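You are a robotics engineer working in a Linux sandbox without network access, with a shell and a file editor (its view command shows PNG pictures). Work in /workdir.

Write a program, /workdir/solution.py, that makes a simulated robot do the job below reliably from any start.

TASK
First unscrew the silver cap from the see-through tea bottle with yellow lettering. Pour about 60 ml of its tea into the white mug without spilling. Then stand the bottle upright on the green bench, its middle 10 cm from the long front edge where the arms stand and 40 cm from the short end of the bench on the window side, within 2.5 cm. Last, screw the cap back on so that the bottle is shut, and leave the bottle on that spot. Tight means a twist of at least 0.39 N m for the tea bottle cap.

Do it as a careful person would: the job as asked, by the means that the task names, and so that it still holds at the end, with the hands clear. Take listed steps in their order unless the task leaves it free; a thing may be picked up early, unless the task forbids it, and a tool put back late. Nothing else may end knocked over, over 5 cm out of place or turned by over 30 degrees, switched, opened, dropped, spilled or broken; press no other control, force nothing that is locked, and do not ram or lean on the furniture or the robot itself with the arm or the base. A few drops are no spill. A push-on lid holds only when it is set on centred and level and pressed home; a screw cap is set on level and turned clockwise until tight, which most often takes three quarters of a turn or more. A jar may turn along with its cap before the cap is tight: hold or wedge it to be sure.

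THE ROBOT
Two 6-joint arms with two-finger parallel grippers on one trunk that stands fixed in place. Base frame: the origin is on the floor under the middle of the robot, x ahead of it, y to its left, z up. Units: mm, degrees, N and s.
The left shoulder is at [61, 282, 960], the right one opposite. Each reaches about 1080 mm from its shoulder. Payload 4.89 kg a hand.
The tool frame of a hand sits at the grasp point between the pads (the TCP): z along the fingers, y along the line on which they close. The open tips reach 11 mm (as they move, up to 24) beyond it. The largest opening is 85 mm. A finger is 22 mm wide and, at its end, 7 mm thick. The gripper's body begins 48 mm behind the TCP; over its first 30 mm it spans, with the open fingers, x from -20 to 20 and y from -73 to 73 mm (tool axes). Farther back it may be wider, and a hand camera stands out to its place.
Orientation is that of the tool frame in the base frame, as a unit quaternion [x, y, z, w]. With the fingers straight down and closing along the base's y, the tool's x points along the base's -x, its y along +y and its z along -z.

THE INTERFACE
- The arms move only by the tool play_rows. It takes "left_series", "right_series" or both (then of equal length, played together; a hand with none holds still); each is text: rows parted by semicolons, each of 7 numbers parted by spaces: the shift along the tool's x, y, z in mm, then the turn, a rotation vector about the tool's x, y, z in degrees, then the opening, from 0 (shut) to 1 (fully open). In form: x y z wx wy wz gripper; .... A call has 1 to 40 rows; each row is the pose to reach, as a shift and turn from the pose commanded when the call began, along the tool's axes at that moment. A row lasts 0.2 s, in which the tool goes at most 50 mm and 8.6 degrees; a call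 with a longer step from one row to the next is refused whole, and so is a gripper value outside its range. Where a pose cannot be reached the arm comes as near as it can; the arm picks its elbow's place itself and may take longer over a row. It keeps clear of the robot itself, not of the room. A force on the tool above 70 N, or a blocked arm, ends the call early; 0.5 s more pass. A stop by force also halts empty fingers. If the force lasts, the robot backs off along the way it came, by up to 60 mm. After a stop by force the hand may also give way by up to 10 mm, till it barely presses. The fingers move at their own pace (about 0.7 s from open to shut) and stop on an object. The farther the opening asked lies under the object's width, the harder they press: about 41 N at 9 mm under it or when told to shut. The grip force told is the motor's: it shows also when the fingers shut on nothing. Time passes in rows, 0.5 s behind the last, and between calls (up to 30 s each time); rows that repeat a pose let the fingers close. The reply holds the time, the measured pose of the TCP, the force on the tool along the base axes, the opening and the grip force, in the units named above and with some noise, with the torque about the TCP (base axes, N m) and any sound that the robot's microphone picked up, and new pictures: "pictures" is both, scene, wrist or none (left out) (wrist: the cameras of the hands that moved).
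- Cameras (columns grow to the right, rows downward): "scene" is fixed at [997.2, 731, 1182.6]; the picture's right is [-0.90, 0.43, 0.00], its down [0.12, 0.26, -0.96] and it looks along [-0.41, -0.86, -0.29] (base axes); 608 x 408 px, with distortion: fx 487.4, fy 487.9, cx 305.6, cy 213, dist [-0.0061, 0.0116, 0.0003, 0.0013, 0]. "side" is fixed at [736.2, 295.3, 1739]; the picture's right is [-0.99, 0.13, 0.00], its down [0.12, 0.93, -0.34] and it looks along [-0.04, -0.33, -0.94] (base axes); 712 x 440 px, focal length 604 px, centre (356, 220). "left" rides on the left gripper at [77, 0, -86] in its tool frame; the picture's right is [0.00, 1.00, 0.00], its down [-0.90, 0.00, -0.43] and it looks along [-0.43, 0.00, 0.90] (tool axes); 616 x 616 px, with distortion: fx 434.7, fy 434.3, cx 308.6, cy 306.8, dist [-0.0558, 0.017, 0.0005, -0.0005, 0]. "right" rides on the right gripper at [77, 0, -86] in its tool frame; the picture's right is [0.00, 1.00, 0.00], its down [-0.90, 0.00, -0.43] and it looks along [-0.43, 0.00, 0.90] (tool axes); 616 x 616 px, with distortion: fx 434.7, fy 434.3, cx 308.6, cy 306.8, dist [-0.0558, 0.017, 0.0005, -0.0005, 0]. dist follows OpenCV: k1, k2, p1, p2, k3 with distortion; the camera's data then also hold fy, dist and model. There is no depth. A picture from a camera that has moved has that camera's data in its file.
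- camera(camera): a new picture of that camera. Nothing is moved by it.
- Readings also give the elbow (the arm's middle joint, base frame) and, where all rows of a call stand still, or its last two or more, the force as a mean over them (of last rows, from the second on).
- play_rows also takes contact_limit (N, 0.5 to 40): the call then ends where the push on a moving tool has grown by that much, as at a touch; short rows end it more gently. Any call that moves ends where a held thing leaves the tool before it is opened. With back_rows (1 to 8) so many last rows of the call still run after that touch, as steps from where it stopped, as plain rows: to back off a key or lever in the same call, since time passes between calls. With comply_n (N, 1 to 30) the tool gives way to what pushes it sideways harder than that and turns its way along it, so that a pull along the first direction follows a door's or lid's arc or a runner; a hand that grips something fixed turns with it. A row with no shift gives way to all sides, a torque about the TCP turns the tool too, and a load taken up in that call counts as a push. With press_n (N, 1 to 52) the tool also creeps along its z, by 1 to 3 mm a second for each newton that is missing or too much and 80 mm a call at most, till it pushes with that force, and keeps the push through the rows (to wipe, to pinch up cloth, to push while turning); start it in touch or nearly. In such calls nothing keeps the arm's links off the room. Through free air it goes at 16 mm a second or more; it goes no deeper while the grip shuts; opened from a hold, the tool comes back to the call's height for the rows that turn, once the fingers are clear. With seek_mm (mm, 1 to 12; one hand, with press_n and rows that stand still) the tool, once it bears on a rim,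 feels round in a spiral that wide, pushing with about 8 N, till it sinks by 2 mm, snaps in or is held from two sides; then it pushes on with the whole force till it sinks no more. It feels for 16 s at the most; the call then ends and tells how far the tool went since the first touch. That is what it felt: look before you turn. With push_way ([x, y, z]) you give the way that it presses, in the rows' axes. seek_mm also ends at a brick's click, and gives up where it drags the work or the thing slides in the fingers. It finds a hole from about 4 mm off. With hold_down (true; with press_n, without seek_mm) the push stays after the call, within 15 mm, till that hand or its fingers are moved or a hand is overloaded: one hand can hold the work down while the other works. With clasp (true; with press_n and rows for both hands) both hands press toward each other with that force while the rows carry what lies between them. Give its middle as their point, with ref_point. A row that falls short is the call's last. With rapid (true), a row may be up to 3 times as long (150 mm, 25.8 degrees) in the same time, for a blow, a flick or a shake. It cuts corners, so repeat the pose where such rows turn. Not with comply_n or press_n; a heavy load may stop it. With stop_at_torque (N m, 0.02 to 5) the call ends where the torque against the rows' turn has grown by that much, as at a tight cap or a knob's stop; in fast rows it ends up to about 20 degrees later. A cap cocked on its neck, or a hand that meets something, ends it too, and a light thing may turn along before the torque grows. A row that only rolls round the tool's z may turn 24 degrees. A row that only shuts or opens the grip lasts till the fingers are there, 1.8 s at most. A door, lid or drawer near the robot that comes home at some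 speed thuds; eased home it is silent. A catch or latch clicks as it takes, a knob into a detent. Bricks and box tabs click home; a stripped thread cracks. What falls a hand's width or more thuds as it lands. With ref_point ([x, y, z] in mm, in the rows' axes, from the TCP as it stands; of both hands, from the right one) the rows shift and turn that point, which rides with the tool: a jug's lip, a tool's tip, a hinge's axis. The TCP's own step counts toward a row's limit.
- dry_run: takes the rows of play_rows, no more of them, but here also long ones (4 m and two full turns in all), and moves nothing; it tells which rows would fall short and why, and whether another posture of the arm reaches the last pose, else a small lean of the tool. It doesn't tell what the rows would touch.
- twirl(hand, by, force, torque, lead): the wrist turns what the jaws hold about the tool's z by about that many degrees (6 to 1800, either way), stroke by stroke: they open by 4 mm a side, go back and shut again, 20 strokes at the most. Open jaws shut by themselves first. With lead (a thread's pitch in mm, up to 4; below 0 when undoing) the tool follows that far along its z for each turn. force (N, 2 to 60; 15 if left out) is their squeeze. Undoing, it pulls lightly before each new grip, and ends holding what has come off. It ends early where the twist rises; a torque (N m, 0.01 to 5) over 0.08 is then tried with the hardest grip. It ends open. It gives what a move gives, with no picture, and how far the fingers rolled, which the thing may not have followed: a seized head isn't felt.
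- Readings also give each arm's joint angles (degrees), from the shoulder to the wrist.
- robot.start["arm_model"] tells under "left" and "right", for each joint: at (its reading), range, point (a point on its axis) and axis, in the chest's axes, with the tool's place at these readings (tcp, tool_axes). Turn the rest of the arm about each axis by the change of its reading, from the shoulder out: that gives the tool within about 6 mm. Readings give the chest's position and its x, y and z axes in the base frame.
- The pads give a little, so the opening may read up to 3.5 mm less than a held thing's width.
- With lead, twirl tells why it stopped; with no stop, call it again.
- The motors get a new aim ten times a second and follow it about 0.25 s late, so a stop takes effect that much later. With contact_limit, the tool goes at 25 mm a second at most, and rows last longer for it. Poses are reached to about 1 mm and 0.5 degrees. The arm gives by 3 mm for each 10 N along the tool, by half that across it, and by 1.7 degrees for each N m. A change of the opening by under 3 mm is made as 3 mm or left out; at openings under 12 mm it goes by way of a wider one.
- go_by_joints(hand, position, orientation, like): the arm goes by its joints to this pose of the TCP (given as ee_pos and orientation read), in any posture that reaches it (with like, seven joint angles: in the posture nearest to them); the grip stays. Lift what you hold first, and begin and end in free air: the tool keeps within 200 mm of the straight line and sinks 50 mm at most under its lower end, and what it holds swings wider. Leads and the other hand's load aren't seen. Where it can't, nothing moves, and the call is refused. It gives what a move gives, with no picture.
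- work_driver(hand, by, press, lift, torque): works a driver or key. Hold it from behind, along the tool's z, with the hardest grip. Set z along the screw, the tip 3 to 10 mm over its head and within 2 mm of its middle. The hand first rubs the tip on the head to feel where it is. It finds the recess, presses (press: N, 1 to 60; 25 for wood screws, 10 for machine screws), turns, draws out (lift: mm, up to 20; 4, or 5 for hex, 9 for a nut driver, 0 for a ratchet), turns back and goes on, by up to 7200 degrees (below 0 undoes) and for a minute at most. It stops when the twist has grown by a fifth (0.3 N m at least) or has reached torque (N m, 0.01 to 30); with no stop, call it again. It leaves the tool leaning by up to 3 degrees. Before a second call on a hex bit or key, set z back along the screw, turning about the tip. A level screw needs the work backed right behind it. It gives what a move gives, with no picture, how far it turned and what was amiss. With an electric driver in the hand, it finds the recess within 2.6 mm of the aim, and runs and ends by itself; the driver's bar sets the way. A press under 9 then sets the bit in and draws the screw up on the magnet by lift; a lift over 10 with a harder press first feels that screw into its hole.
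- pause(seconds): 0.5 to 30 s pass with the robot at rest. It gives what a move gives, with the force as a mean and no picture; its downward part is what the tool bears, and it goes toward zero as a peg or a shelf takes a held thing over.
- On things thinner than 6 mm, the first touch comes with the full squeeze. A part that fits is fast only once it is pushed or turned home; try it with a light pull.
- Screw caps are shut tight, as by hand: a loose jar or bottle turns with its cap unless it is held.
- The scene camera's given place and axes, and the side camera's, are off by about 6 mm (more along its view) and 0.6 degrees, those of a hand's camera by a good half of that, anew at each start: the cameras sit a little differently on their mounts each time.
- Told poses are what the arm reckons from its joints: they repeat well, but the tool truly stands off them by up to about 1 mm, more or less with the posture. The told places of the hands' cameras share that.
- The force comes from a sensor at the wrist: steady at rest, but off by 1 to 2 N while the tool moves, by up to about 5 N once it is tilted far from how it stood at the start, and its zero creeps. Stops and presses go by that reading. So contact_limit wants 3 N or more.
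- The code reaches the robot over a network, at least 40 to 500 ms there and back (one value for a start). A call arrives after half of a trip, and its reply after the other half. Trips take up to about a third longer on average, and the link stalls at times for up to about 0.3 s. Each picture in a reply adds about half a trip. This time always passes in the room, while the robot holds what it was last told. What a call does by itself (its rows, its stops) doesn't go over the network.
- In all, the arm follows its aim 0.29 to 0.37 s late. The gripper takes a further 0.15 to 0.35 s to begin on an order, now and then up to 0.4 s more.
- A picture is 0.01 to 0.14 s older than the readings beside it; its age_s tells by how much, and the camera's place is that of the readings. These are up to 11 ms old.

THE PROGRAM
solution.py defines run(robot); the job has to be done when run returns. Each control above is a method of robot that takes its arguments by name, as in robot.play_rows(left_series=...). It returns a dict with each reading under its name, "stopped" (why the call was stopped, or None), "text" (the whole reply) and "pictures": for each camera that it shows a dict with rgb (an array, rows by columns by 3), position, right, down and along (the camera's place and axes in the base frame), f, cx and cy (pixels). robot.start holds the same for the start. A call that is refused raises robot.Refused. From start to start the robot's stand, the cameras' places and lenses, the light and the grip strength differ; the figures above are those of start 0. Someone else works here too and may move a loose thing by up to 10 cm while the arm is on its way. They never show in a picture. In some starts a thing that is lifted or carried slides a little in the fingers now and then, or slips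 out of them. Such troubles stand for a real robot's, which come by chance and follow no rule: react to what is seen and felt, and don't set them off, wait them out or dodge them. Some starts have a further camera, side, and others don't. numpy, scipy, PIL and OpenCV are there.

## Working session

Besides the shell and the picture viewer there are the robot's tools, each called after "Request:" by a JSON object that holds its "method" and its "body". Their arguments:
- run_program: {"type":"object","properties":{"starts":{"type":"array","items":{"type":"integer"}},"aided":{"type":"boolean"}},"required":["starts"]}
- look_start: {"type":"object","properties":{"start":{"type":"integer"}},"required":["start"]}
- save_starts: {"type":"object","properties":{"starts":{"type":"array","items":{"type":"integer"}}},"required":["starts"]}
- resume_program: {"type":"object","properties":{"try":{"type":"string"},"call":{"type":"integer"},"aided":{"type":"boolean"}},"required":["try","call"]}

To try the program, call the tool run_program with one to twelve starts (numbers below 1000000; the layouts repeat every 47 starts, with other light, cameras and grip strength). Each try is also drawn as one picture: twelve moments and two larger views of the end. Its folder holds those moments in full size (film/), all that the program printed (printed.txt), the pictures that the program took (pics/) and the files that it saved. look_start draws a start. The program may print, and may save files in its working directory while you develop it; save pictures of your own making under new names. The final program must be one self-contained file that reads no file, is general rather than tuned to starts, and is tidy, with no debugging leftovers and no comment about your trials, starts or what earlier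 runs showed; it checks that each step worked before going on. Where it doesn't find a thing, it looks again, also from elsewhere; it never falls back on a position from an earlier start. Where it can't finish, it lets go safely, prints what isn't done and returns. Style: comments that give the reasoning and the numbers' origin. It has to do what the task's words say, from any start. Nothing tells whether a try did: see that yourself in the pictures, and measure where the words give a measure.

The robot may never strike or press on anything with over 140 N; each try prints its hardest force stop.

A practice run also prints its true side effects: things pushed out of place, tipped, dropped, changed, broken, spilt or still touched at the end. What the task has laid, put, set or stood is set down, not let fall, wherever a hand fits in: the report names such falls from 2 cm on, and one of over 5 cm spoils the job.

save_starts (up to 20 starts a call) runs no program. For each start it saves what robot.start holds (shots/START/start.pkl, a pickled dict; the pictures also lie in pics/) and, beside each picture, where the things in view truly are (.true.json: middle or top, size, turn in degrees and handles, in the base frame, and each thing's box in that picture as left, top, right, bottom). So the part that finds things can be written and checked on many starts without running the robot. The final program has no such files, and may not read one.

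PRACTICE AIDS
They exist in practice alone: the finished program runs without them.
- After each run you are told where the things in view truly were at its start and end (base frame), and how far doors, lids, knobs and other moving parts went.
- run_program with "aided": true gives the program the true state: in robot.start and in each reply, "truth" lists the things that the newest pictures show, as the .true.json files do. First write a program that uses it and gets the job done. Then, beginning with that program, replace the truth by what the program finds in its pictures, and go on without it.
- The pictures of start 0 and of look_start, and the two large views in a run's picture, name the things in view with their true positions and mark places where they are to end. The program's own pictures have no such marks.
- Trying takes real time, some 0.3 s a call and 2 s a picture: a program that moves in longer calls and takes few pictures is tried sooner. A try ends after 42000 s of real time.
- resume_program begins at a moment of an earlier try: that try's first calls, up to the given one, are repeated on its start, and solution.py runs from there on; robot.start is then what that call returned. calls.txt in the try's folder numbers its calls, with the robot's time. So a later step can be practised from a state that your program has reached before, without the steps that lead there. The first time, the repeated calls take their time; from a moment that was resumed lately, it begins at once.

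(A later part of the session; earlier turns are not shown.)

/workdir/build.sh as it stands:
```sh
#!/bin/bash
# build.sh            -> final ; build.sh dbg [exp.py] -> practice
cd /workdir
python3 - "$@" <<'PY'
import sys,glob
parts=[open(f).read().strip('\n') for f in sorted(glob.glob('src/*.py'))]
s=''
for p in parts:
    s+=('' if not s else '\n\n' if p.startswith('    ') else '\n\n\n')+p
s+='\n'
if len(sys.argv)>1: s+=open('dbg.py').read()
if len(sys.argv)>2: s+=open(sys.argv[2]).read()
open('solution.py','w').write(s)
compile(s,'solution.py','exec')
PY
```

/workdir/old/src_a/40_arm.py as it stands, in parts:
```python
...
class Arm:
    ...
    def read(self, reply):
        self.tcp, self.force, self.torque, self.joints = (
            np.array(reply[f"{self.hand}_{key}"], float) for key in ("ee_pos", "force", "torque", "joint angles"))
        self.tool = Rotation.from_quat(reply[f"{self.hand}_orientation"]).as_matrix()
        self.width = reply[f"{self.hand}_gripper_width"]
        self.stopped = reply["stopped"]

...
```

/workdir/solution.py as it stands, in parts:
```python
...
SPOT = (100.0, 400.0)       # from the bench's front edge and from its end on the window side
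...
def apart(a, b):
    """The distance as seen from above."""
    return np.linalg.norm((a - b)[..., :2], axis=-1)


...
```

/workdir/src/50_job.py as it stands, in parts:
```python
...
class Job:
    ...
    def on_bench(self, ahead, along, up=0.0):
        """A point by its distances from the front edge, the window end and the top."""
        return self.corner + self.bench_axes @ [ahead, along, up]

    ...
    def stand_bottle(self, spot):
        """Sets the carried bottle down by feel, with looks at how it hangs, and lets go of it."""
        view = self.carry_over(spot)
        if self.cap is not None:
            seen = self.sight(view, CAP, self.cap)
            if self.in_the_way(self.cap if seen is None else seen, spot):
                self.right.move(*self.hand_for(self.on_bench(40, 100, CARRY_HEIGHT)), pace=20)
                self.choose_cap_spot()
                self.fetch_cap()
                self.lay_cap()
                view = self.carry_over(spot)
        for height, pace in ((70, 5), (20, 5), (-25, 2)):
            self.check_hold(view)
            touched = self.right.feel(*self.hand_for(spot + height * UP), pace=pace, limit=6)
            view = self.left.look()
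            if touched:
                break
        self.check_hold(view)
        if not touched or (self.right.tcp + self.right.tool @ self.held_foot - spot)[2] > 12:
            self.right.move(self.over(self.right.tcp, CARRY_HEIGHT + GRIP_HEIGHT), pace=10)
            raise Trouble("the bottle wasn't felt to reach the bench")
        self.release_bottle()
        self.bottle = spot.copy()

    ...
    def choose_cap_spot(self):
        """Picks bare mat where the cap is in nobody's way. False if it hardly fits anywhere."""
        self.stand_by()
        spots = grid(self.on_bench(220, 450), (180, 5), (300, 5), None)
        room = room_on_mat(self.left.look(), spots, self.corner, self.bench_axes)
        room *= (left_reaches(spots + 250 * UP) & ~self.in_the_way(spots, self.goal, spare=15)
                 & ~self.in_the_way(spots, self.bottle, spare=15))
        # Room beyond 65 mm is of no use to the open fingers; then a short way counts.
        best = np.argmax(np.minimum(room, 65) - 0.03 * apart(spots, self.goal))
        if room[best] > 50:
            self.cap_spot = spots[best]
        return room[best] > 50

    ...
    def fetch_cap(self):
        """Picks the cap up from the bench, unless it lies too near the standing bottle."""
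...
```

Request:
{"method": "run_program", "body": {"starts": [12], "aided": true}}

```text
start 12: the program ran to its end; ended at 573 s after 347 calls; force stops 0; side effects: none; picture: runs/028_start12/film.png
truly, at the start (base frame, mm): tea bottle middle [740.0, 30.0, 850.0], turned -90.0 degrees; mug middle [890.0, -118.0, 807.0], turned -90.0 degrees; right bench end top [780.0, 90.0, 760.0], turned -90.0 degrees; tea bottle cap middle [740.0, 30.0, 933.0], turned -90.0 degrees; power bank middle [705.0, 320.0, 771.0], turned -98.0 degrees; earphone middle [743.0, 412.0, 767.0], turned -85.0 degrees; used blue glove middle [817.0, 420.0, 813.0]; teal scrap pail middle [814.0, 424.0, 813.0], turned -90.0 degrees; earphone cord middle [811.0, 312.0, 761.0]; microfibre cloth middle [779.0, -178.0, 763.0], its own corners [[720.0, -115.0, 765.0], [719.0, -231.0, 765.0], [834.0, -240.0, 763.0], [836.0, -123.0, 763.0]], 100% lying open
truly, at the end (base frame, mm): tea bottle middle [750.0, 100.0, 850.0], turned -86.0 degrees; mug middle [890.0, -118.0, 807.0], turned -90.0 degrees; right bench end top [780.0, 90.0, 760.0], turned -90.0 degrees; tea bottle cap middle [750.0, 100.0, 934.0], turned -14.0 degrees; power bank middle [705.0, 320.0, 771.0], turned -98.0 degrees; microfibre cloth middle [779.0, -178.0, 763.0], its own corners [[720.0, -115.0, 765.0], [719.0, -231.0, 765.0], [834.0, -240.0, 763.0], [836.0, -123.0, 763.0]], 100% lying open; earphone cord middle [811.0, 312.0, 761.0]; parts scale tare button middle [934.0, 5.0, 779.0], slid to -0.0 (shut 0.0, open 2.0); used blue glove middle [817.0, 420.0, 813.0]; teal scrap pail middle [814.0, 424.0, 813.0], turned -90.0 degrees; earphone middle [743.0, 412.0, 767.0], turned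 -85.0 degrees; earphone jack middle [916.0, 250.0, 763.0], turned -90.0 degrees
truly, parts that move: parts scale tare button slides from 0 (shut) to 2 (open) mm: -0 at the start, -0 to -0 on the way, -0 at the end; top right parts cabinet drawer slides from 0 (shut) to 125 (open) mm: 0 at the start, 0 to 0 on the way, 0 at the end; second right parts cabinet drawer slides from 0 (shut) to 125 (open) mm: 0 at the start, 0 to 0 on the way, 0 at the end; top third parts cabinet drawer slides from 0 (shut) to 125 (open) mm: 0 at the start, 0 to 0 on the way, 0 at the end; second third parts cabinet drawer slides from 0 (shut) to 125 (open) mm: 0 at the start, 0 to 0 on the way, 0 at the end; third right parts cabinet drawer slides from 0 (shut) to 125 (open) mm: 0 at the start, 0 to 0 on the way, 0 at the end; third third parts cabinet drawer slides from 0 (shut) to 125 (open) mm: 0 at the start, 0 to 0 on the way, 0 at the end; top second parts cabinet drawer slides from 0 (shut) to 125 (open) mm: 0 at the start, 0 to 0 on the way, 0 at the end
5] q 0.85 (array([ 2.6,  0.3, -0.4]), 1)
   p_53_left_stand_bottle 432.0 held OPEN_BOTTLE mid [-0.1  0.4 -2.6] axis [88.2  0.1 -1.8] q 0.92 (array([-0. ,  0.1, -1.3]), 1)
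   p_54_left_stand_bottle 436.0 held OPEN_BOTTLE mid [-0.6  0.1 -2. ] axis [87.6  0.4 -2.3] q 0.89 (array([-0.1, -0.1, -1.4]), 0)
   stop 439.8 call 261 stopped in row 14 (right hand): the force on the tool changed by as much as was asked; the commanded pose now lies on the row's li [752.1, 100.7, 850.1]
   p_55_left_stand_bottle 440.8 held OPEN_BOTTLE mid [-0.2  0.1 -1.8] axis [87.7  0.  -2.3] q 0.90 (array([-0.1,  0.4, -1.2]), 0)
   p_56_right_approach_bottle 449.4 OPEN_BOTTLE [749.6  99.8 760.4] q 0.91 ([750.0, 100.0, 850.0], 0)
   p_57_right_approach_bottle 451.8 OPEN_BOTTLE [750.6 100.3 760.3] q 0.90 ([750.0, 100.0, 850.0], 0)
   p_58_right_approach_bottle 454.9 OPEN_BOTTLE [750.6 100.5 760.3] q 0.90 ([750.0, 100.0, 850.0], 0)
   p_59_right_approach_bottle 457.8 OPEN_BOTTLE [750.1 100.2 760.2] q 0.86 ([750.0, 100.0, 850.0], 0)
   TEA 53.47807510499762
   TEA 52.92389816090438
   TEA 51.8155442727179
   p_60_left_seek 469.4 CAP [768.3 -35.1 760.2] q 0.85 ([771.0, -36.0, 769.0], 0)
   p_61_left_grip_cap 475.5 CAP [770.4 -35.8 758.4] q 1.00 ([771.0, -36.0, 769.0], 0)
   p_62_left_grip_cap 478.1 CAP [770.5 -35.3 758.5] q 1.00 ([771.0, -36.0, 769.0], 0)
   p_63_left_grip_cap 480.5 CAP [770.6 -35.3 758.7] q 1.00 ([771.0, -36.0, 769.0], 0)
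> seat_cap 490.3 call 298
   p_64_left_cap_in_hand 493.4 held CAP mid [0.  0.2 8.7] axis [  0.1   0.2 -89.8] q 0.98 (array([2. , 0.3, 7.3]), 0)
   stop 498.0 call 303 stopped in row 10 (left hand): the force on the tool changed by as much as was asked; the commanded pose now lies on the row's lin [749.3, 100.0, 956.4]
   p_65_left_cap_in_hand 517.7 held CAP mid [-0.1  0.2  8.6] axis [  1.    0.2 -89. ] q 0.99 (array([ 0.8, -0. ,  7.1]), 1)
   p_66_left_grip_cap 524.2 CAP [749.4 100.5 925.9] q 1.00 ([750.0, 100.0, 937.0], 0)
> tighten 529.6 call 313
   twist 145:0.07 133:0.09 121:0.07 109:0.08 97:0.06 84:0.05 72:0.09 60:0.08 48:0.09 36:0.11 24:0.10 13:0.10 2:0.06 -11:0.05 -24:0.06 -36:0.00 -50:0.10 -62:0.08 -73:0.07 -86:0.08 -97:0.46 -100:0.55 -102:0.58 -104:0.53 -106:0.70
      left 556.1 [749.6 100.2 941.9] F [ 3.1 -4.1 -0.9] T [-0.03, -0.31, 0.7] w 77.6 39.0 q6 -106.2
The cap is tight: 0.70 N m after 266 degrees.
   p_67_right_finish 573.4 SHUT_BOTTLE [748.7  99.4 760.4] q 0.91 ([750.0, 100.0, 850.0], 0)
The shut bottle stands 2 mm from its spot.
Done.
```

```bash
cd /workdir && grep -vE "approach_bottle|TEA|check_aim|stand_bottle [0-9.]+ held|grip_cap" runs/028_start12/printed.txt | cut -c1-170 | sed -n 1,75p
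```

```text
> get_ready 0.0 call 0
   p_05_right_seek_bottle 18.5 SHUT_BOTTLE [739.9  30.2 761.4] q 0.91 ([740.0, 30.0, 850.0], 0)
> unscrew 39.7 call 33
   stop 57.0 call 44 stopped in row 4 (left hand): the force on the tool changed by as much as was asked; the commanded pose now lies on the row's line [738.8, 30.2, 941.
     unscrewed left 72.0 [738.9  30.2 944.3] F [-0.3  0.1  0.1] T [0.04, -0.02, 0.0] w 78.1 38.8 q6 159.0
> lay_cap 76.4 call 51
   stop 95.2 call 56 stopped in row 18 (left hand): the force on the tool changed by as much as was asked; the commanded pose now lies on the row's lin [835.7, 204.9, 776
### staged in pour
   p_13_left_seek 105.6 MUG [ 890.1 -100.1  760.3] q 0.91 ([890.0, -118.0, 807.0], 0)
Trouble in trying to pour the tea: the left arm fell short (out of reach).
> let_go 107.5 call 63
   p_18_left_seek 134.3 MUG [888.8 -99.8 760.5] q 0.87 ([890.0, -118.0, 807.0], 0)
### staged in lift_bottle
   !! moved tea bottle [741.0, 30.0, 870.0] [740.0, 30.0, 850.0] tilt 0 138.1
Trouble in trying to pour the tea: staged: bottle slipped.
> let_go 142.4 call 88
   p_23_left_seek 169.5 MUG [ 889.2 -100.2  760.3] q 0.92 ([890.0, -118.0, 807.0], 0)
> lift_bottle 169.5 call 109
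> pour_down_to 176.0 call 112 89.64211328705862
   !! slid tea bottle [8.  0.2 0.9] [ 0.6  0.1 -1.4] tilt 2 z 1004.4 180.1 call 113
   !! slid tea bottle [ 0.6  0.1 -1.4] [-4.4 -0.1 -2.2] tilt 80 z 908.9 192.6 call 118
   !! slid tea bottle [-4.4 -0.1 -2.2] [-9.  0. -4.] tilt 2 z 1016.8 226.4 call 133
> stand_bottle 226.4 call 133 [750.7 100.1 761.5]
   !! slid tea bottle [-9.  0. -4.] [-14.9   0.4  -4.8] tilt 3 z 1014.7 233.8 call 135
   p_28_left_carry_over 234.9 CAP [835.9 206.2 758.7] q 0.95 ([836.0, 206.0, 769.0], 0)
   p_28_left_carry_over 234.9 held OPEN_BOTTLE mid [-14.2   0.3  -6.3] axis [85.3  0.2 -4.7] q 0.87 (array([-14.2,   0.2,  -4.7]), 3)
   stop 248.2 call 144 stopped in row 14 (right hand): the force on the tool changed by as much as was asked; the commanded pose now lies on the row's li [758.1, 101.5, 8
Poured 59 ml of 112.
> fetch_cap 273.8 call 164
   p_36_left_seek 277.9 CAP [835.3 206.9 760.6] q 0.95 ([836.0, 206.0, 769.0], 0)
### staged in seat_cap
   !! moved tea bottle cap [827.0, 187.0, 894.0] [828.0, 184.0, 769.0] tilt 0 302.6
Trouble in trying to screw the cap back on: staged: cap dropped.
> let_go 307.6 call 185
> unscrew 337.6 call 206
   SILVER 0.34062663
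> fetch_cap 341.6 call 210
   p_45_left_seek 348.1 CAP [826.3 184.9 760.9] q 0.93 ([828.0, 184.0, 769.0], 0)
> move_bottle 348.1 call 213 [750.7 100.1 761.5]
> lift_bottle 348.1 call 213
> stand_bottle 353.7 call 216 [750.7 100.1 761.5]
   p_46_left_carry_over 359.1 CAP [827.7 185.2 760.1] q 0.95 ([828.0, 184.0, 769.0], 0)
> fetch_cap 367.7 call 224
   p_48_left_seek 370.2 CAP [827.  184.4 760.7] q 0.92 ([828.0, 184.0, 769.0], 0)
> lay_cap 391.2 call 241
   stop 409.0 call 246 stopped in row 18 (left hand): the force on the tool changed by as much as was asked; the commanded pose now lies on the row's lin [770.6, -35.1, 7
   !! slid tea bottle [8.4 0.2 1.1] [ 2.8  0.3 -0.4] tilt 1 z 1001.2 425.5 call 252
   p_52_left_carry_over 426.5 held OPEN_BOTTLE mid [ 3.6  0.3 -1.6] axis [89.4  0.2 -0.5] q 0.85 (array([ 2.6,  0.3, -0.4]), 1)
   stop 439.8 call 261 stopped in row 14 (right hand): the force on the tool changed by as much as was asked; the commanded pose now lies on the row's li [752.1, 100.7, 8
   p_60_left_seek 469.4 CAP [768.3 -35.1 760.2] q 0.85 ([771.0, -36.0, 769.0], 0)
> seat_cap 490.3 call 298
   p_64_left_cap_in_hand 493.4 held CAP mid [0.  0.2 8.7] axis [  0.1   0.2 -89.8] q 0.98 (array([2. , 0.3, 7.3]), 0)
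   stop 498.0 call 303 stopped in row 10 (left hand): the force on the tool changed by as much as was asked; the commanded pose now lies on the row's lin [749.3, 100.0, 9
   p_65_left_cap_in_hand 517.7 held CAP mid [-0.1  0.2  8.6] axis [  1.    0.2 -89. ] q 0.99 (array([ 0.8, -0. ,  7.1]), 1)
> tighten 529.6 call 313
   twist 145:0.07 133:0.09 121:0.07 109:0.08 97:0.06 84:0.05 72:0.09 60:0.08 48:0.09 36:0.11 24:0.10 13:0.10 2:0.06 -11:0.05 -24:0.06 -36:0.00 -50:0.10 -62:0.08 -73:0.07 
      left 556.1 [749.6 100.2 941.9] F [ 3.1 -4.1 -0.9] T [-0.03, -0.31, 0.7] w 77.6 39.0 q6 -106.2
The cap is tight: 0.70 N m after 266 degrees.
   p_67_right_finish 573.4 SHUT_BOTTLE [748.7  99.4 760.4] q 0.91 ([750.0, 100.0, 850.0], 0)
The shut bottle stands 2 mm from its spot.
Done.
```

```bash
cd /workdir && python3 - <<'E'
def sub(f,a,b):
    s=open(f).read(); assert s.count(a)==1,(f,a,s.count(a)); open(f,'w').write(s.replace(a,b))
f='src/50_job.py'
sub(f,'''                self.choose_cap_spot()
                self.fetch_cap()
''','''                self.fetch_cap()
''')
sub(f,'''        # Room beyond 65 mm is of no use to the open fingers; then a short way counts.
        best = np.argmax(np.minimum(room, 65) - 0.03 * apart(spots, self.goal))
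''','''        # Room beyond 65 mm is of no use to the open fingers. Then it is best to stay near the
        # bottle's spot, on the side away from the right arm.
        best = np.argmax(np.minimum(room, 65) - 0.03 * apart(spots, self.on_bench(*np.add(SPOT, 70))))
''')
E
./build.sh && python3 -m pyflakes solution.py; awk 'length>118' solution.py | wc -l; wc -l solution.py; for n in $(grep -oE "^[A-Z_]+ ?=|def [a-z_]+" solution.py | sed 's/def //; s/ \?=//' | sort -u); do c=$(grep -ow "$n" solution.py | wc -l); [ $c -lt 2 ] && echo unused $n; done
```

```text
1
1142 solution.py
python3.13: No module named pyflakes
```

Request:
{"method": "run_program", "body": {"starts": [14,15,16,17,18,19,20,21,22,23]}}

```text
start 14: the program ran to its end; ended at 377 s after 182 calls; force stops 0; side effects: none; picture: runs/029_start14/film.png
truly, at the start (base frame, mm): tea bottle middle [740.0, 80.0, 850.0], turned -90.0 degrees; mug middle [890.0, -68.0, 807.0], turned -90.0 degrees; right bench end top [780.0, 140.0, 760.0], turned -90.0 degrees; tea bottle cap middle [740.0, 80.0, 933.0], turned -90.0 degrees; power bank middle [705.0, 370.0, 771.0], turned -98.0 degrees; used blue glove middle [817.0, 470.0, 813.0]; teal scrap pail middle [814.0, 474.0, 813.0], turned -90.0 degrees; earphone middle [743.0, 462.0, 767.0], turned -85.0 degrees; earphone cord middle [811.0, 362.0, 761.0]; microfibre cloth middle [779.0, -128.0, 763.0], its own corners [[720.0, -65.0, 765.0], [719.0, -181.0, 765.0], [834.0, -190.0, 763.0], [836.0, -73.0, 763.0]], 100% lying open
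truly, at the end (base frame, mm): tea bottle middle [751.0, 151.0, 850.0], turned -87.0 degrees; mug middle [890.0, -68.0, 807.0], turned -90.0 degrees; right bench end top [780.0, 140.0, 760.0], turned -90.0 degrees; tea bottle cap middle [751.0, 151.0, 934.0], turned -29.0 degrees; power bank middle [705.0, 370.0, 771.0], turned -98.0 degrees; microfibre cloth middle [779.0, -128.0, 763.0], its own corners [[720.0, -65.0, 765.0], [719.0, -181.0, 765.0], [834.0, -190.0, 763.0], [836.0, -73.0, 763.0]], 100% lying open; earphone cord middle [811.0, 362.0, 761.0]; parts scale tare button middle [934.0, 55.0, 779.0], slid to -0.0 (shut 0.0, open 2.0); used blue glove middle [817.0, 470.0, 813.0]; teal scrap pail middle [814.0, 474.0, 813.0], turned -90.0 degrees; earphone middle [743.0, 462.0, 767.0], turned -85.0 degrees; earphone jack middle [916.0, 300.0, 763.0], turned -90.0 degrees
truly, parts that move: parts scale tare button slides from 0 (shut) to 2 (open) mm: -0 at the start, -0 to -0 on the way, -0 at the end; top right parts cabinet drawer slides from 0 (shut) to 125 (open) mm: 0 at the start, 0 to 0 on the way, 0 at the end; second right parts cabinet drawer slides from 0 (shut) to 125 (open) mm: 0 at the start, 0 to 0 on the way, 0 at the end; top third parts cabinet drawer slides from 0 (shut) to 125 (open) mm: 0 at the start, 0 to 0 on the way, 0 at the end; second third parts cabinet drawer slides from 0 (shut) to 125 (open) mm: 0 at the start, 0 to 0 on the way, 0 at the end; third right parts cabinet drawer slides from 0 (shut) to 125 (open) mm: 0 at the start, 0 to 0 on the way, 0 at the end; third third parts cabinet drawer slides from 0 (shut) to 125 (open) mm: 0 at the start, 0 to 0 on the way, 0 at the end; bottom right parts cabinet drawer slides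 from 0 (shut) to 125 (open) mm: 0 at the start, 0 to 0 on the way, 0 at the end
Poured 60 ml of 87.
The cap is tight: 0.71 N m after 269 degrees.
The shut bottle stands 0 mm from its spot.
Done.

start 15: the program ran to its end; ended at 430 s after 241 calls; force stops 0; side effects: none; picture: runs/029_start15/film.png
truly, at the start (base frame, mm): tea bottle middle [690.0, 30.0, 850.0], turned -90.0 degrees; mug middle [840.0, -118.0, 807.0], turned -90.0 degrees; right bench end top [730.0, 90.0, 760.0], turned -90.0 degrees; tea bottle cap middle [690.0, 30.0, 933.0], turned -90.0 degrees; microfibre cloth middle [729.0, -178.0, 763.0], its own corners [[670.0, -115.0, 765.0], [669.0, -231.0, 765.0], [784.0, -240.0, 763.0], [786.0, -123.0, 763.0]], 100% lying open; power bank middle [655.0, 320.0, 771.0], turned -98.0 degrees
truly, at the end (base frame, mm): tea bottle middle [700.0, 99.0, 850.0], turned -86.0 degrees; mug middle [840.0, -118.0, 807.0], turned -90.0 degrees; right bench end top [730.0, 90.0, 760.0], turned -90.0 degrees; tea bottle cap middle [700.0, 99.0, 934.0], turned -16.0 degrees; power bank middle [655.0, 320.0, 771.0], turned -98.0 degrees; microfibre cloth middle [729.0, -178.0, 763.0], its own corners [[670.0, -115.0, 765.0], [669.0, -231.0, 765.0], [784.0, -240.0, 763.0], [786.0, -123.0, 763.0]], 100% lying open; earphone cord middle [761.0, 312.0, 761.0]; parts scale tare button middle [884.0, 5.0, 779.0], slid to -0.0 (shut 0.0, open 2.0); used blue glove middle [767.0, 420.0, 813.0]; teal scrap pail middle [764.0, 424.0, 813.0], turned -90.0 degrees; earphone middle [693.0, 412.0, 767.0], turned -85.0 degrees; earphone jack middle [866.0, 250.0, 763.0], turned -90.0 degrees
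truly, parts that move: parts scale tare button slides from 0 (shut) to 2 (open) mm: -0 at the start, -0 to -0 on the way, -0 at the end; top right parts cabinet drawer slides from 0 (shut) to 125 (open) mm: 0 at the start, 0 to 0 on the way, 0 at the end; second right parts cabinet drawer slides from 0 (shut) to 125 (open) mm: 0 at the start, 0 to 0 on the way, 0 at the end; top third parts cabinet drawer slides from 0 (shut) to 125 (open) mm: 0 at the start, 0 to 0 on the way, 0 at the end; second third parts cabinet drawer slides from 0 (shut) to 125 (open) mm: 0 at the start, 0 to 0 on the way, 0 at the end; third right parts cabinet drawer slides from 0 (shut) to 125 (open) mm: 0 at the start, 0 to 0 on the way, 0 at the end; third third parts cabinet drawer slides from 0 (shut) to 125 (open) mm: 0 at the start, 0 to 0 on the way, 0 at the end; bottom right parts cabinet drawer slides from 0 (shut) to 125 (open) mm: 0 at the start, 0 to 0 on the way, 0 at the end
Poured by the tilt alone: the level of what is left isn't seen.
The cap is tight: 0.65 N m after 264 degrees.
The shut bottle stands 2 mm from its spot.
Done.

start 16: the program ran to its end; ended at 319 s after 183 calls; force stops 0; side effects: none; picture: runs/029_start16/film.png
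truly, at the start (base frame, mm): tea bottle middle [790.0, 30.0, 850.0], turned -90.0 degrees; mug middle [940.0, -118.0, 807.0], turned -90.0 degrees; right bench end top [830.0, 90.0, 760.0], turned -90.0 degrees; tea bottle cap middle [790.0, 30.0, 933.0], turned -90.0 degrees
truly, at the end (base frame, mm): tea bottle middle [803.0, 100.0, 850.0], turned -89.0 degrees; mug middle [940.0, -118.0, 807.0], turned -90.0 degrees; right bench end top [830.0, 90.0, 760.0], turned -90.0 degrees; tea bottle cap middle [803.0, 100.0, 934.0], turned -22.0 degrees; power bank middle [755.0, 320.0, 771.0], turned -98.0 degrees; microfibre cloth middle [829.0, -178.0, 763.0], its own corners [[770.0, -115.0, 765.0], [769.0, -231.0, 765.0], [884.0, -240.0, 763.0], [886.0, -123.0, 763.0]], 100% lying open; earphone cord middle [861.0, 312.0, 761.0]; parts scale tare button middle [984.0, 5.0, 779.0], slid to -0.0 (shut 0.0, open 2.0); used blue glove middle [867.0, 420.0, 813.0]; teal scrap pail middle [864.0, 424.0, 813.0], turned -90.0 degrees; earphone middle [793.0, 412.0, 767.0], turned -85.0 degrees; earphone jack middle [966.0, 250.0, 763.0], turned -90.0 degrees
truly, parts that move: parts scale tare button slides from 0 (shut) to 2 (open) mm: -0 at the start, -0 to -0 on the way, -0 at the end; top right parts cabinet drawer slides from 0 (shut) to 125 (open) mm: 0 at the start, 0 to 0 on the way, 0 at the end; second right parts cabinet drawer slides from 0 (shut) to 125 (open) mm: 0 at the start, 0 to 0 on the way, 0 at the end; top third parts cabinet drawer slides from 0 (shut) to 125 (open) mm: 0 at the start, 0 to 0 on the way, 0 at the end; second third parts cabinet drawer slides from 0 (shut) to 125 (open) mm: 0 at the start, 0 to 0 on the way, 0 at the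 end; third right parts cabinet drawer slides from 0 (shut) to 125 (open) mm: 0 at the start, 0 to 0 on the way, 0 at the end; third third parts cabinet drawer slides from 0 (shut) to 125 (open) mm: 0 at the start, 0 to 0 on the way, 0 at the end; top second parts cabinet drawer slides from 0 (shut) to 125 (open) mm: 0 at the start, 0 to 0 on the way, 0 at the end
Poured 65 ml of 103.
The cap is tight: 0.62 N m after 263 degrees.
The shut bottle stands 1 mm from its spot.
Done.

start 17: the program ran to its end; ended at 361 s after 183 calls; force stops 0; side effects: none; picture: runs/029_start17/film.png
truly, at the start (base frame, mm): tea bottle middle [740.0, -20.0, 850.0], turned -90.0 degrees; mug middle [890.0, -168.0, 807.0], turned -90.0 degrees; right bench end top [780.0, 40.0, 760.0], turned -90.0 degrees; tea bottle cap middle [740.0, -20.0, 933.0], turned -90.0 degrees; power bank middle [705.0, 270.0, 771.0], turned -98.0 degrees; microfibre cloth middle [779.0, -228.0, 763.0], its own corners [[720.0, -165.0, 765.0], [719.0, -281.0, 765.0], [834.0, -290.0, 763.0], [836.0, -173.0, 763.0]], 100% lying open; used blue glove middle [817.0, 370.0, 813.0]; earphone middle [743.0, 362.0, 767.0], turned -85.0 degrees; earphone cord middle [811.0, 262.0, 761.0]; teal scrap pail middle [814.0, 374.0, 813.0], turned -90.0 degrees
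truly, at the end (base frame, mm): tea bottle middle [752.0, 49.0, 850.0], turned -88.0 degrees; mug middle [890.0, -168.0, 807.0], turned -90.0 degrees; right bench end top [780.0, 40.0, 760.0], turned -90.0 degrees; tea bottle cap middle [752.0, 49.0, 934.0], turned -13.0 degrees; power bank middle [705.0, 270.0, 771.0], turned -98.0 degrees; microfibre cloth middle [779.0, -228.0, 763.0], its own corners [[720.0, -165.0, 765.0], [719.0, -281.0, 765.0], [834.0, -290.0, 763.0], [836.0, -173.0, 763.0]], 100% lying open; earphone cord middle [811.0, 262.0, 761.0]; parts scale tare button middle [934.0, -45.0, 779.0], slid to -0.0 (shut 0.0, open 2.0); used blue glove middle [817.0, 370.0, 813.0]; teal scrap pail middle [814.0, 374.0, 813.0], turned -90.0 degrees; earphone middle [743.0, 362.0, 767.0], turned -85.0 degrees; earphone jack middle [916.0, 200.0, 763.0], turned -90.0 degrees
truly, parts that move: parts scale tare button slides from 0 (shut) to 2 (open) mm: -0 at the start, -0 to -0 on the way, -0 at the end; top left parts cabinet drawer slides from 0 (shut) to 125 (open) mm: 0 at the start, 0 to 0 on the way, 0 at the end; second left parts cabinet drawer slides from 0 (shut) to 125 (open) mm: 0 at the start, 0 to 0 on the way, 0 at the end; third left parts cabinet drawer slides from 0 (shut) to 125 (open) mm: 0 at the start, 0 to 0 on the way, 0 at the end; bottom left parts cabinet drawer slides from 0 (shut) to 125 (open) mm: 0 at the start, 0 to 0 on the way, 0 at the end; top right parts cabinet drawer slides from 0 (shut) to 125 (open) mm: 0 at the start, 0 to 0 on the way, 0 at the end; second right parts cabinet drawer slides from 0 (shut) to 125 (open) mm: 0 at the start, 0 to 0 on the way, 0 at the end; top third parts cabinet drawer slides from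 0 (shut) to 125 (open) mm: 0 at the start, 0 to 0 on the way, 0 at the end
Poured 64 ml of 84.
The cap is tight: 0.65 N m after 264 degrees.
The shut bottle stands 1 mm from its spot.
Done.

start 18: the program ran to its end; ended at 317 s after 183 calls; force stops 0; side effects: none; picture: runs/029_start18/film.png
truly, at the start (base frame, mm): tea bottle middle [740.0, 30.0, 850.0], turned -90.0 degrees; mug middle [890.0, -118.0, 807.0], turned -90.0 degrees; right bench end top [780.0, 90.0, 760.0], turned -90.0 degrees; tea bottle cap middle [740.0, 30.0, 933.0], turned -90.0 degrees; power bank middle [705.0, 320.0, 771.0], turned -98.0 degrees
truly, at the end (base frame, mm): tea bottle middle [752.0, 101.0, 850.0], turned -87.0 degrees; mug middle [890.0, -118.0, 807.0], turned -90.0 degrees; right bench end top [780.0, 90.0, 760.0], turned -90.0 degrees; tea bottle cap middle [752.0, 101.0, 934.0], turned -8.0 degrees; power bank middle [705.0, 320.0, 771.0], turned -98.0 degrees; microfibre cloth middle [779.0, -178.0, 763.0], its own corners [[720.0, -115.0, 765.0], [719.0, -231.0, 765.0], [834.0, -240.0, 763.0], [836.0, -123.0, 763.0]], 100% lying open; earphone cord middle [811.0, 312.0, 761.0]; parts scale tare button middle [934.0, 5.0, 779.0], slid to -0.0 (shut 0.0, open 2.0); used blue glove middle [817.0, 420.0, 813.0]; teal scrap pail middle [814.0, 424.0, 813.0], turned -90.0 degrees; earphone middle [743.0, 412.0, 767.0], turned -85.0 degrees; earphone jack middle [916.0, 250.0, 763.0], turned -90.0 degrees
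truly, parts that move: parts scale tare button slides from 0 (shut) to 2 (open) mm: -0 at the start, -0 to -0 on the way, -0 at the end; top left parts cabinet drawer slides from 0 (shut) to 125 (open) mm: 0 at the start, 0 to 0 on the way, 0 at the end; second left parts cabinet drawer slides from 0 (shut) to 125 (open) mm: 0 at the start, 0 to 0 on the way, 0 at the end; third left parts cabinet drawer slides from 0 (shut) to 125 (open) mm: 0 at the start, 0 to 0 on the way, 0 at the end; bottom left parts cabinet drawer slides from 0 (shut) to 125 (open) mm: 0 at the start, 0 to 0 on the way, 0 at the end; top right parts cabinet drawer slides from 0 (shut) to 125 (open) mm: 0 at the start, 0 to 0 on the way, 0 at the end; second right parts cabinet drawer slides from 0 (shut) to 125 (open) mm: 0 at the start, 0 to 0 on the way, 0 at the end; top third parts cabinet drawer slides from 0 (shut) to 125 (open) mm: 0 at the start, 0 to 0 on the way, 0 at the end
Poured 56 ml of 86.
The cap is tight: 0.62 N m after 264 degrees.
The shut bottle stands 0 mm from its spot.
Done.

start 19: the program ran to its end; ended at 338 s after 183 calls; force stops 0; side effects: none; picture: runs/029_start19/film.png
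truly, at the start (base frame, mm): tea bottle middle [690.0, -20.0, 850.0], turned -90.0 degrees; mug middle [840.0, -168.0, 807.0], turned -90.0 degrees; right bench end top [730.0, 40.0, 760.0], turned -90.0 degrees; tea bottle cap middle [690.0, -20.0, 933.0], turned -90.0 degrees; microfibre cloth middle [729.0, -228.0, 763.0], its own corners [[670.0, -165.0, 765.0], [669.0, -281.0, 765.0], [784.0, -290.0, 763.0], [786.0, -173.0, 763.0]], 100% lying open; power bank middle [655.0, 270.0, 771.0], turned -98.0 degrees
truly, at the end (base frame, mm): tea bottle middle [698.0, 49.0, 850.0], turned -90.0 degrees; mug middle [840.0, -168.0, 807.0], turned -90.0 degrees; right bench end top [730.0, 40.0, 760.0], turned -90.0 degrees; tea bottle cap middle [698.0, 49.0, 934.0], turned -17.0 degrees; power bank middle [655.0, 270.0, 771.0], turned -98.0 degrees; microfibre cloth middle [729.0, -228.0, 763.0], its own corners [[670.0, -165.0, 765.0], [669.0, -281.0, 765.0], [784.0, -290.0, 763.0], [786.0, -173.0, 763.0]], 100% lying open; earphone cord middle [761.0, 262.0, 761.0]; parts scale tare button middle [884.0, -45.0, 779.0], slid to -0.0 (shut 0.0, open 2.0); used blue glove middle [767.0, 370.0, 813.0]; teal scrap pail middle [764.0, 374.0, 813.0], turned -90.0 degrees; earphone middle [693.0, 362.0, 767.0], turned -85.0 degrees; earphone jack middle [866.0, 200.0, 763.0], turned -90.0 degrees
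truly, parts that move: parts scale tare button slides from 0 (shut) to 2 (open) mm: -0 at the start, -0 to -0 on the way, -0 at the end; top right parts cabinet drawer slides from 0 (shut) to 125 (open) mm: 0 at the start, 0 to 0 on the way, 0 at the end; second right parts cabinet drawer slides from 0 (shut) to 125 (open) mm: 0 at the start, 0 to 0 on the way, 0 at the end; top third parts cabinet drawer slides from 0 (shut) to 125 (open) mm: 0 at the start, 0 to 0 on the way, 0 at the end; second third parts cabinet drawer slides from 0 (shut) to 125 (open) mm: 0 at the start, 0 to 0 on the way, 0 at the end; third right parts cabinet drawer slides from 0 (shut) to 125 (open) mm: 0 at the start, 0 to 0 on the way, 0 at the end; third third parts cabinet drawer slides from 0 (shut) to 125 (open) mm: 0 at the start, 0 to 0 on the way, 0 at the end; top second parts cabinet drawer slides from 0 (shut) to 125 (open) mm: 0 at the start, 0 to 0 on the way, 0 at the end
Poured 53 ml of 109.
The cap is tight: 0.65 N m after 264 degrees.
The shut bottle stands 3 mm from its spot.
Done.

start 20: the program ran to its end; ended at 359 s after 184 calls; force stops 0; side effects: none; picture: runs/029_start20/film.png
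truly, at the start (base frame, mm): tea bottle middle [740.0, 80.0, 850.0], turned -90.0 degrees; mug middle [890.0, -68.0, 807.0], turned -90.0 degrees; right bench end top [780.0, 140.0, 760.0], turned -90.0 degrees; tea bottle cap middle [740.0, 80.0, 933.0], turned -90.0 degrees; power bank middle [705.0, 370.0, 771.0], turned -98.0 degrees; used blue glove middle [817.0, 470.0, 813.0]; teal scrap pail middle [814.0, 474.0, 813.0], turned -90.0 degrees; earphone middle [743.0, 462.0, 767.0], turned -85.0 degrees; earphone cord middle [811.0, 362.0, 761.0]
truly, at the end (base frame, mm): tea bottle middle [751.0, 150.0, 850.0], turned -88.0 degrees; mug middle [890.0, -68.0, 807.0], turned -90.0 degrees; right bench end top [780.0, 140.0, 760.0], turned -90.0 degrees; tea bottle cap middle [751.0, 150.0, 934.0], turned -18.0 degrees; power bank middle [705.0, 370.0, 771.0], turned -98.0 degrees; microfibre cloth middle [779.0, -128.0, 763.0], its own corners [[720.0, -65.0, 765.0], [719.0, -181.0, 765.0], [834.0, -190.0, 763.0], [836.0, -73.0, 763.0]], 100% lying open; earphone cord middle [811.0, 362.0, 761.0]; parts scale tare button middle [934.0, 55.0, 779.0], slid to -0.0 (shut 0.0, open 2.0); used blue glove middle [817.0, 470.0, 813.0]; teal scrap pail middle [814.0, 474.0, 813.0], turned -90.0 degrees; earphone middle [743.0, 462.0, 767.0], turned -85.0 degrees; earphone jack middle [916.0, 300.0, 763.0], turned -90.0 degrees
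truly, parts that move: parts scale tare button slides from 0 (shut) to 2 (open) mm: -0 at the start, -0 to -0 on the way, -0 at the end; top right parts cabinet drawer slides from 0 (shut) to 125 (open) mm: 0 at the start, 0 to 0 on the way, 0 at the end; second right parts cabinet drawer slides from 0 (shut) to 125 (open) mm: 0 at the start, 0 to 0 on the way, 0 at the end; top third parts cabinet drawer slides from 0 (shut) to 125 (open) mm: 0 at the start, 0 to 0 on the way, 0 at the end; second third parts cabinet drawer slides from 0 (shut) to 125 (open) mm: 0 at the start, 0 to 0 on the way, 0 at the end; third right parts cabinet drawer slides from 0 (shut) to 125 (open) mm: 0 at the start, 0 to 0 on the way, 0 at the end; third third parts cabinet drawer slides from 0 (shut) to 125 (open) mm: 0 at the start, 0 to 0 on the way, 0 at the end; top second parts cabinet drawer slides from 0 (shut) to 125 (open) mm: 0 at the start, 0 to 0 on the way, 0 at the end
Poured 63 ml of 88.
The cap is tight: 0.70 N m after 266 degrees.
The shut bottle stands 1 mm from its spot.
Done.

start 21: the program ran to its end; ended at 309 s after 184 calls; force stops 0; side effects: none; picture: runs/029_start21/film.png
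truly, at the start (base frame, mm): tea bottle middle [690.0, 30.0, 850.0], turned -90.0 degrees; mug middle [840.0, -118.0, 807.0], turned -90.0 degrees; right bench end top [730.0, 90.0, 760.0], turned -90.0 degrees; tea bottle cap middle [690.0, 30.0, 933.0], turned -90.0 degrees; power bank middle [655.0, 320.0, 771.0], turned -98.0 degrees
truly, at the end (base frame, mm): tea bottle middle [701.0, 100.0, 850.0], turned -89.0 degrees; mug middle [840.0, -118.0, 807.0], turned -90.0 degrees; right bench end top [730.0, 90.0, 760.0], turned -90.0 degrees; tea bottle cap middle [701.0, 100.0, 934.0], turned -10.0 degrees; power bank middle [655.0, 320.0, 771.0], turned -98.0 degrees; microfibre cloth middle [729.0, -178.0, 763.0], its own corners [[670.0, -115.0, 765.0], [669.0, -231.0, 765.0], [784.0, -240.0, 763.0], [786.0, -123.0, 763.0]], 100% lying open; earphone cord middle [761.0, 312.0, 761.0]; parts scale tare button middle [884.0, 5.0, 779.0], slid to -0.0 (shut 0.0, open 2.0); used blue glove middle [767.0, 420.0, 813.0]; teal scrap pail middle [764.0, 424.0, 813.0], turned -90.0 degrees; earphone middle [693.0, 412.0, 767.0], turned -85.0 degrees; earphone jack middle [866.0, 250.0, 763.0], turned -90.0 degrees
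truly, parts that move: parts scale tare button slides from 0 (shut) to 2 (open) mm: -0 at the start, -0 to -0 on the way, -0 at the end; second left parts cabinet drawer slides from 0 (shut) to 125 (open) mm: 0 at the start, 0 to 0 on the way, 0 at the end; third left parts cabinet drawer slides from 0 (shut) to 125 (open) mm: 0 at the start, 0 to 0 on the way, 0 at the end; bottom left parts cabinet drawer slides from 0 (shut) to 125 (open) mm: 0 at the start, 0 to 0 on the way, 0 at the end; top right parts cabinet drawer slides from 0 (shut) to 125 (open) mm: 0 at the start, 0 to 0 on the way, 0 at the end; second right parts cabinet drawer slides from 0 (shut) to 125 (open) mm: 0 at the start, 0 to 0 on the way, 0 at the end; top third parts cabinet drawer slides from 0 (shut) to 125 (open) mm: 0 at the start, 0 to 0 on the way, 0 at the end; second third parts cabinet drawer slides from 0 (shut) to 125 (open) mm: 0 at the start, 0 to 0 on the way, 0 at the end
Poured 57 ml of 103.
The cap is tight: 0.63 N m after 262 degrees.
The shut bottle stands 1 mm from its spot.
Done.

start 22: the program ran to its end; ended at 375 s after 184 calls; force stops 0; side effects: none; picture: runs/029_start22/film.png
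truly, at the start (base frame, mm): tea bottle middle [790.0, 30.0, 850.0], turned -90.0 degrees; mug middle [940.0, -118.0, 807.0], turned -90.0 degrees; right bench end top [830.0, 90.0, 760.0], turned -90.0 degrees; power bank middle [755.0, 320.0, 771.0], turned -98.0 degrees; tea bottle cap middle [790.0, 30.0, 933.0], turned -90.0 degrees; used blue glove middle [867.0, 420.0, 813.0]; earphone middle [793.0, 412.0, 767.0], turned -85.0 degrees; teal scrap pail middle [864.0, 424.0, 813.0], turned -90.0 degrees; earphone cord middle [861.0, 312.0, 761.0]; phone middle [806.0, 548.0, 764.0], turned -102.0 degrees
truly, at the end (base frame, mm): tea bottle middle [802.0, 98.0, 850.0], turned -88.0 degrees; mug middle [940.0, -118.0, 807.0], turned -90.0 degrees; right bench end top [830.0, 90.0, 760.0], turned -90.0 degrees; tea bottle cap middle [802.0, 98.0, 934.0], turned -21.0 degrees; power bank middle [755.0, 320.0, 771.0], turned -98.0 degrees; microfibre cloth middle [829.0, -178.0, 763.0], its own corners [[770.0, -115.0, 765.0], [769.0, -231.0, 765.0], [884.0, -240.0, 763.0], [886.0, -123.0, 763.0]], 100% lying open; earphone cord middle [861.0, 312.0, 761.0]; parts scale tare button middle [984.0, 5.0, 779.0], slid to -0.0 (shut 0.0, open 2.0); used blue glove middle [867.0, 420.0, 813.0]; teal scrap pail middle [864.0, 424.0, 813.0], turned -90.0 degrees; earphone middle [793.0, 412.0, 767.0], turned -85.0 degrees; earphone jack middle [966.0, 250.0, 763.0], turned -90.0 degrees
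truly, parts that move: parts scale tare button slides from 0 (shut) to 2 (open) mm: -0 at the start, -0 to -0 on the way, -0 at the end; top right parts cabinet drawer slides from 0 (shut) to 125 (open) mm: 0 at the start, 0 to 0 on the way, 0 at the end; second right parts cabinet drawer slides from 0 (shut) to 125 (open) mm: 0 at the start, 0 to 0 on the way, 0 at the end; top third parts cabinet drawer slides from 0 (shut) to 125 (open) mm: 0 at the start, 0 to 0 on the way, 0 at the end; second third parts cabinet drawer slides from 0 (shut) to 125 (open) mm: 0 at the start, 0 to 0 on the way, 0 at the end; third right parts cabinet drawer slides from 0 (shut) to 125 (open) mm: 0 at the start, 0 to 0 on the way, 0 at the end; third third parts cabinet drawer slides from 0 (shut) to 125 (open) mm: 0 at the start, 0 to 0 on the way, 0 at the end; top second parts cabinet drawer slides from 0 (shut) to 125 (open) mm: 0 at the start, 0 to 0 on the way, 0 at the end
Poured 62 ml of 89.
The cap is tight: 0.70 N m after 267 degrees.
The shut bottle stands 1 mm from its spot.
Done.

start 23: the program ran to its end; ended at 341 s after 182 calls; force stops 0; side effects: none; picture: runs/029_start23/film.png
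truly, at the start (base frame, mm): tea bottle middle [740.0, -20.0, 850.0], turned -90.0 degrees; mug middle [890.0, -168.0, 807.0], turned -90.0 degrees; right bench end top [780.0, 40.0, 760.0], turned -90.0 degrees; tea bottle cap middle [740.0, -20.0, 933.0], turned -90.0 degrees
truly, at the end (base frame, mm): tea bottle middle [752.0, 52.0, 850.0], turned -86.0 degrees; mug middle [890.0, -168.0, 807.0], turned -90.0 degrees; right bench end top [780.0, 40.0, 760.0], turned -90.0 degrees; tea bottle cap middle [752.0, 52.0, 934.0], turned -16.0 degrees; power bank middle [705.0, 270.0, 771.0], turned -98.0 degrees; microfibre cloth middle [779.0, -228.0, 763.0], its own corners [[720.0, -165.0, 765.0], [719.0, -281.0, 765.0], [834.0, -290.0, 763.0], [836.0, -173.0, 763.0]], 100% lying open; earphone cord middle [811.0, 262.0, 761.0]; parts scale tare button middle [934.0, -45.0, 779.0], slid to -0.0 (shut 0.0, open 2.0); used blue glove middle [817.0, 370.0, 813.0]; teal scrap pail middle [814.0, 374.0, 813.0], turned -90.0 degrees; earphone middle [743.0, 362.0, 767.0], turned -85.0 degrees; earphone jack middle [916.0, 200.0, 763.0], turned -90.0 degrees
truly, parts that move: parts scale tare button slides from 0 (shut) to 2 (open) mm: -0 at the start, -0 to -0 on the way, -0 at the end; top right parts cabinet drawer slides from 0 (shut) to 125 (open) mm: 0 at the start, 0 to 0 on the way, 0 at the end; second right parts cabinet drawer slides from 0 (shut) to 125 (open) mm: 0 at the start, 0 to 0 on the way, 0 at the end; top third parts cabinet drawer slides from 0 (shut) to 125 (open) mm: 0 at the start, 0 to 0 on the way, 0 at the end; second third parts cabinet drawer slides from 0 (shut) to 125 (open) mm: 0 at the start, 0 to 0 on the way, 0 at the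 end; third right parts cabinet drawer slides from 0 (shut) to 125 (open) mm: 0 at the start, 0 to 0 on the way, 0 at the end; third third parts cabinet drawer slides from 0 (shut) to 125 (open) mm: 0 at the start, 0 to 0 on the way, 0 at the end; top second parts cabinet drawer slides from 0 (shut) to 125 (open) mm: 0 at the start, 0 to 0 on the way, 0 at the end
Poured 63 ml of 104.
The cap is tight: 0.67 N m after 265 degrees.
The shut bottle stands 2 mm from its spot.
Done.
```

```bash
cd /workdir; ls runs/029_start15/pics/*.png | xargs -n1 basename | tr '\n' ' '; cat runs/029_start15/pics/0*_right.json | head -c 900; cat b3.py; cat x4.py
```

```text
000_left.png 000_right.png 000_scene.png 000_side.png 002_left.png 004_right.png 006_right.png 010_right.png 018_right.png 021_right.png 025_right.png 028_right.png 032_right.png 039_left.png 045_left.png 049_left.png 078_left.png 087_left.png 092_left.png 097_left.png 102_left.png 113_left.png 117_left.png 121_left.png 124_left.png 131_right.png 134_right.png 137_right.png 141_right.png 148_left.png 156_left.png 160_left.png 165_left.png 169_left.png 180_left.png 184_left.png 187_left.png 190_left.png 197_right.png 200_right.png 203_right.png 206_right.png 213_left.png 217_left.png 220_left.png 223_left.png 232_left.png 238_left.png 243_left.png 281_right.png {"position": [511.3, -214.4, 1222.6], "right": [0.002, 1.0, -0.0018], "down": [0.9016, -0.001, 0.4324], "along": [0.4324, -0.0025, -0.9016], "f": 434.7, "cx": 308.6, "cy": 306.8, "fy": 434.3, "dist": [-0.0558, 0.017, 0.0005, -0.0005, 0], "model": "radial", "age_s": 0.039}{"position": [511.3, -214.3, 1222.6], "right": [0.0018, 1.0, -0.0018], "down": [0.9016, -0.0009, 0.4324], "along": [0.4324, -0.0024, -0.9016], "f": 434.7, "cx": 308.6, "cy": 306.8, "fy": 434.3, "dist":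 [-0.0558, 0.017, 0.0005, -0.0005, 0], "model": "radial", "age_s": 0.041}{"position": [511.3, -214.3, 1222.5], "right": [0.0018, 1.0, -0.0018], "down": [0.9017, -0.0009, 0.4324], "along": [0.4324, -0.0024, -0.9017], "f": 434.7, "cx": 308.6, "cy": 306.8, "fy": 434.3, "dist": [-0.0558, 0.017, 0.0005, -0.0005, 0], "model": "radial", "age_s": 0.049}{"position": [511.4, -375.9, 1222.7], "right": [0.0019, 1.0, -0.0016], "down": [from dev import *
import sys
for run in sorted(sum([glob.glob('runs/'+a) for a in sys.argv[1:]],[])):
  out=[]
  for f in sorted(glob.glob(f'{run}/p_*right_approach*.pkl')+glob.glob(f'{run}/p_*right_grip_b*.pkl')):
    v=pview(f); foot=np.array(v.truth['tea bottle']['centre'])-90*UP
    gap=apart(foot,v.P)
    if gap<90: continue
    t=tea_in_bottle(v,foot); out.append(('| ' if gap>200 else '')+('%.0f'%t if t else '-'))
  print(run,*out)
def resumed(robot, lo=1, ro=0):
    robot=_Spy(robot); rd=dict(robot.start)
    def mk(h,o):
        a=Arm.__new__(Arm); a.robot=robot; a.hand=h; a.opening=o; a.readings=rd; return a
    j=Job.__new__(Job); j.robot=robot; j.readings=rd; j.left=L=mk('left',lo); j.right=R=mk('right',ro); _JOB[0]=j; j.shape=OPEN_BOTTLE
    return j,L,R,robot
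def run(robot):
    j,L,R,robot=resumed(robot)
    p=np.array([480.,-200,1000]); R.move(p,pointing_level(15))
    R.move(p,pointing_level(15)@turn([0,0,-125]),spin=4); R.wait(6)
```

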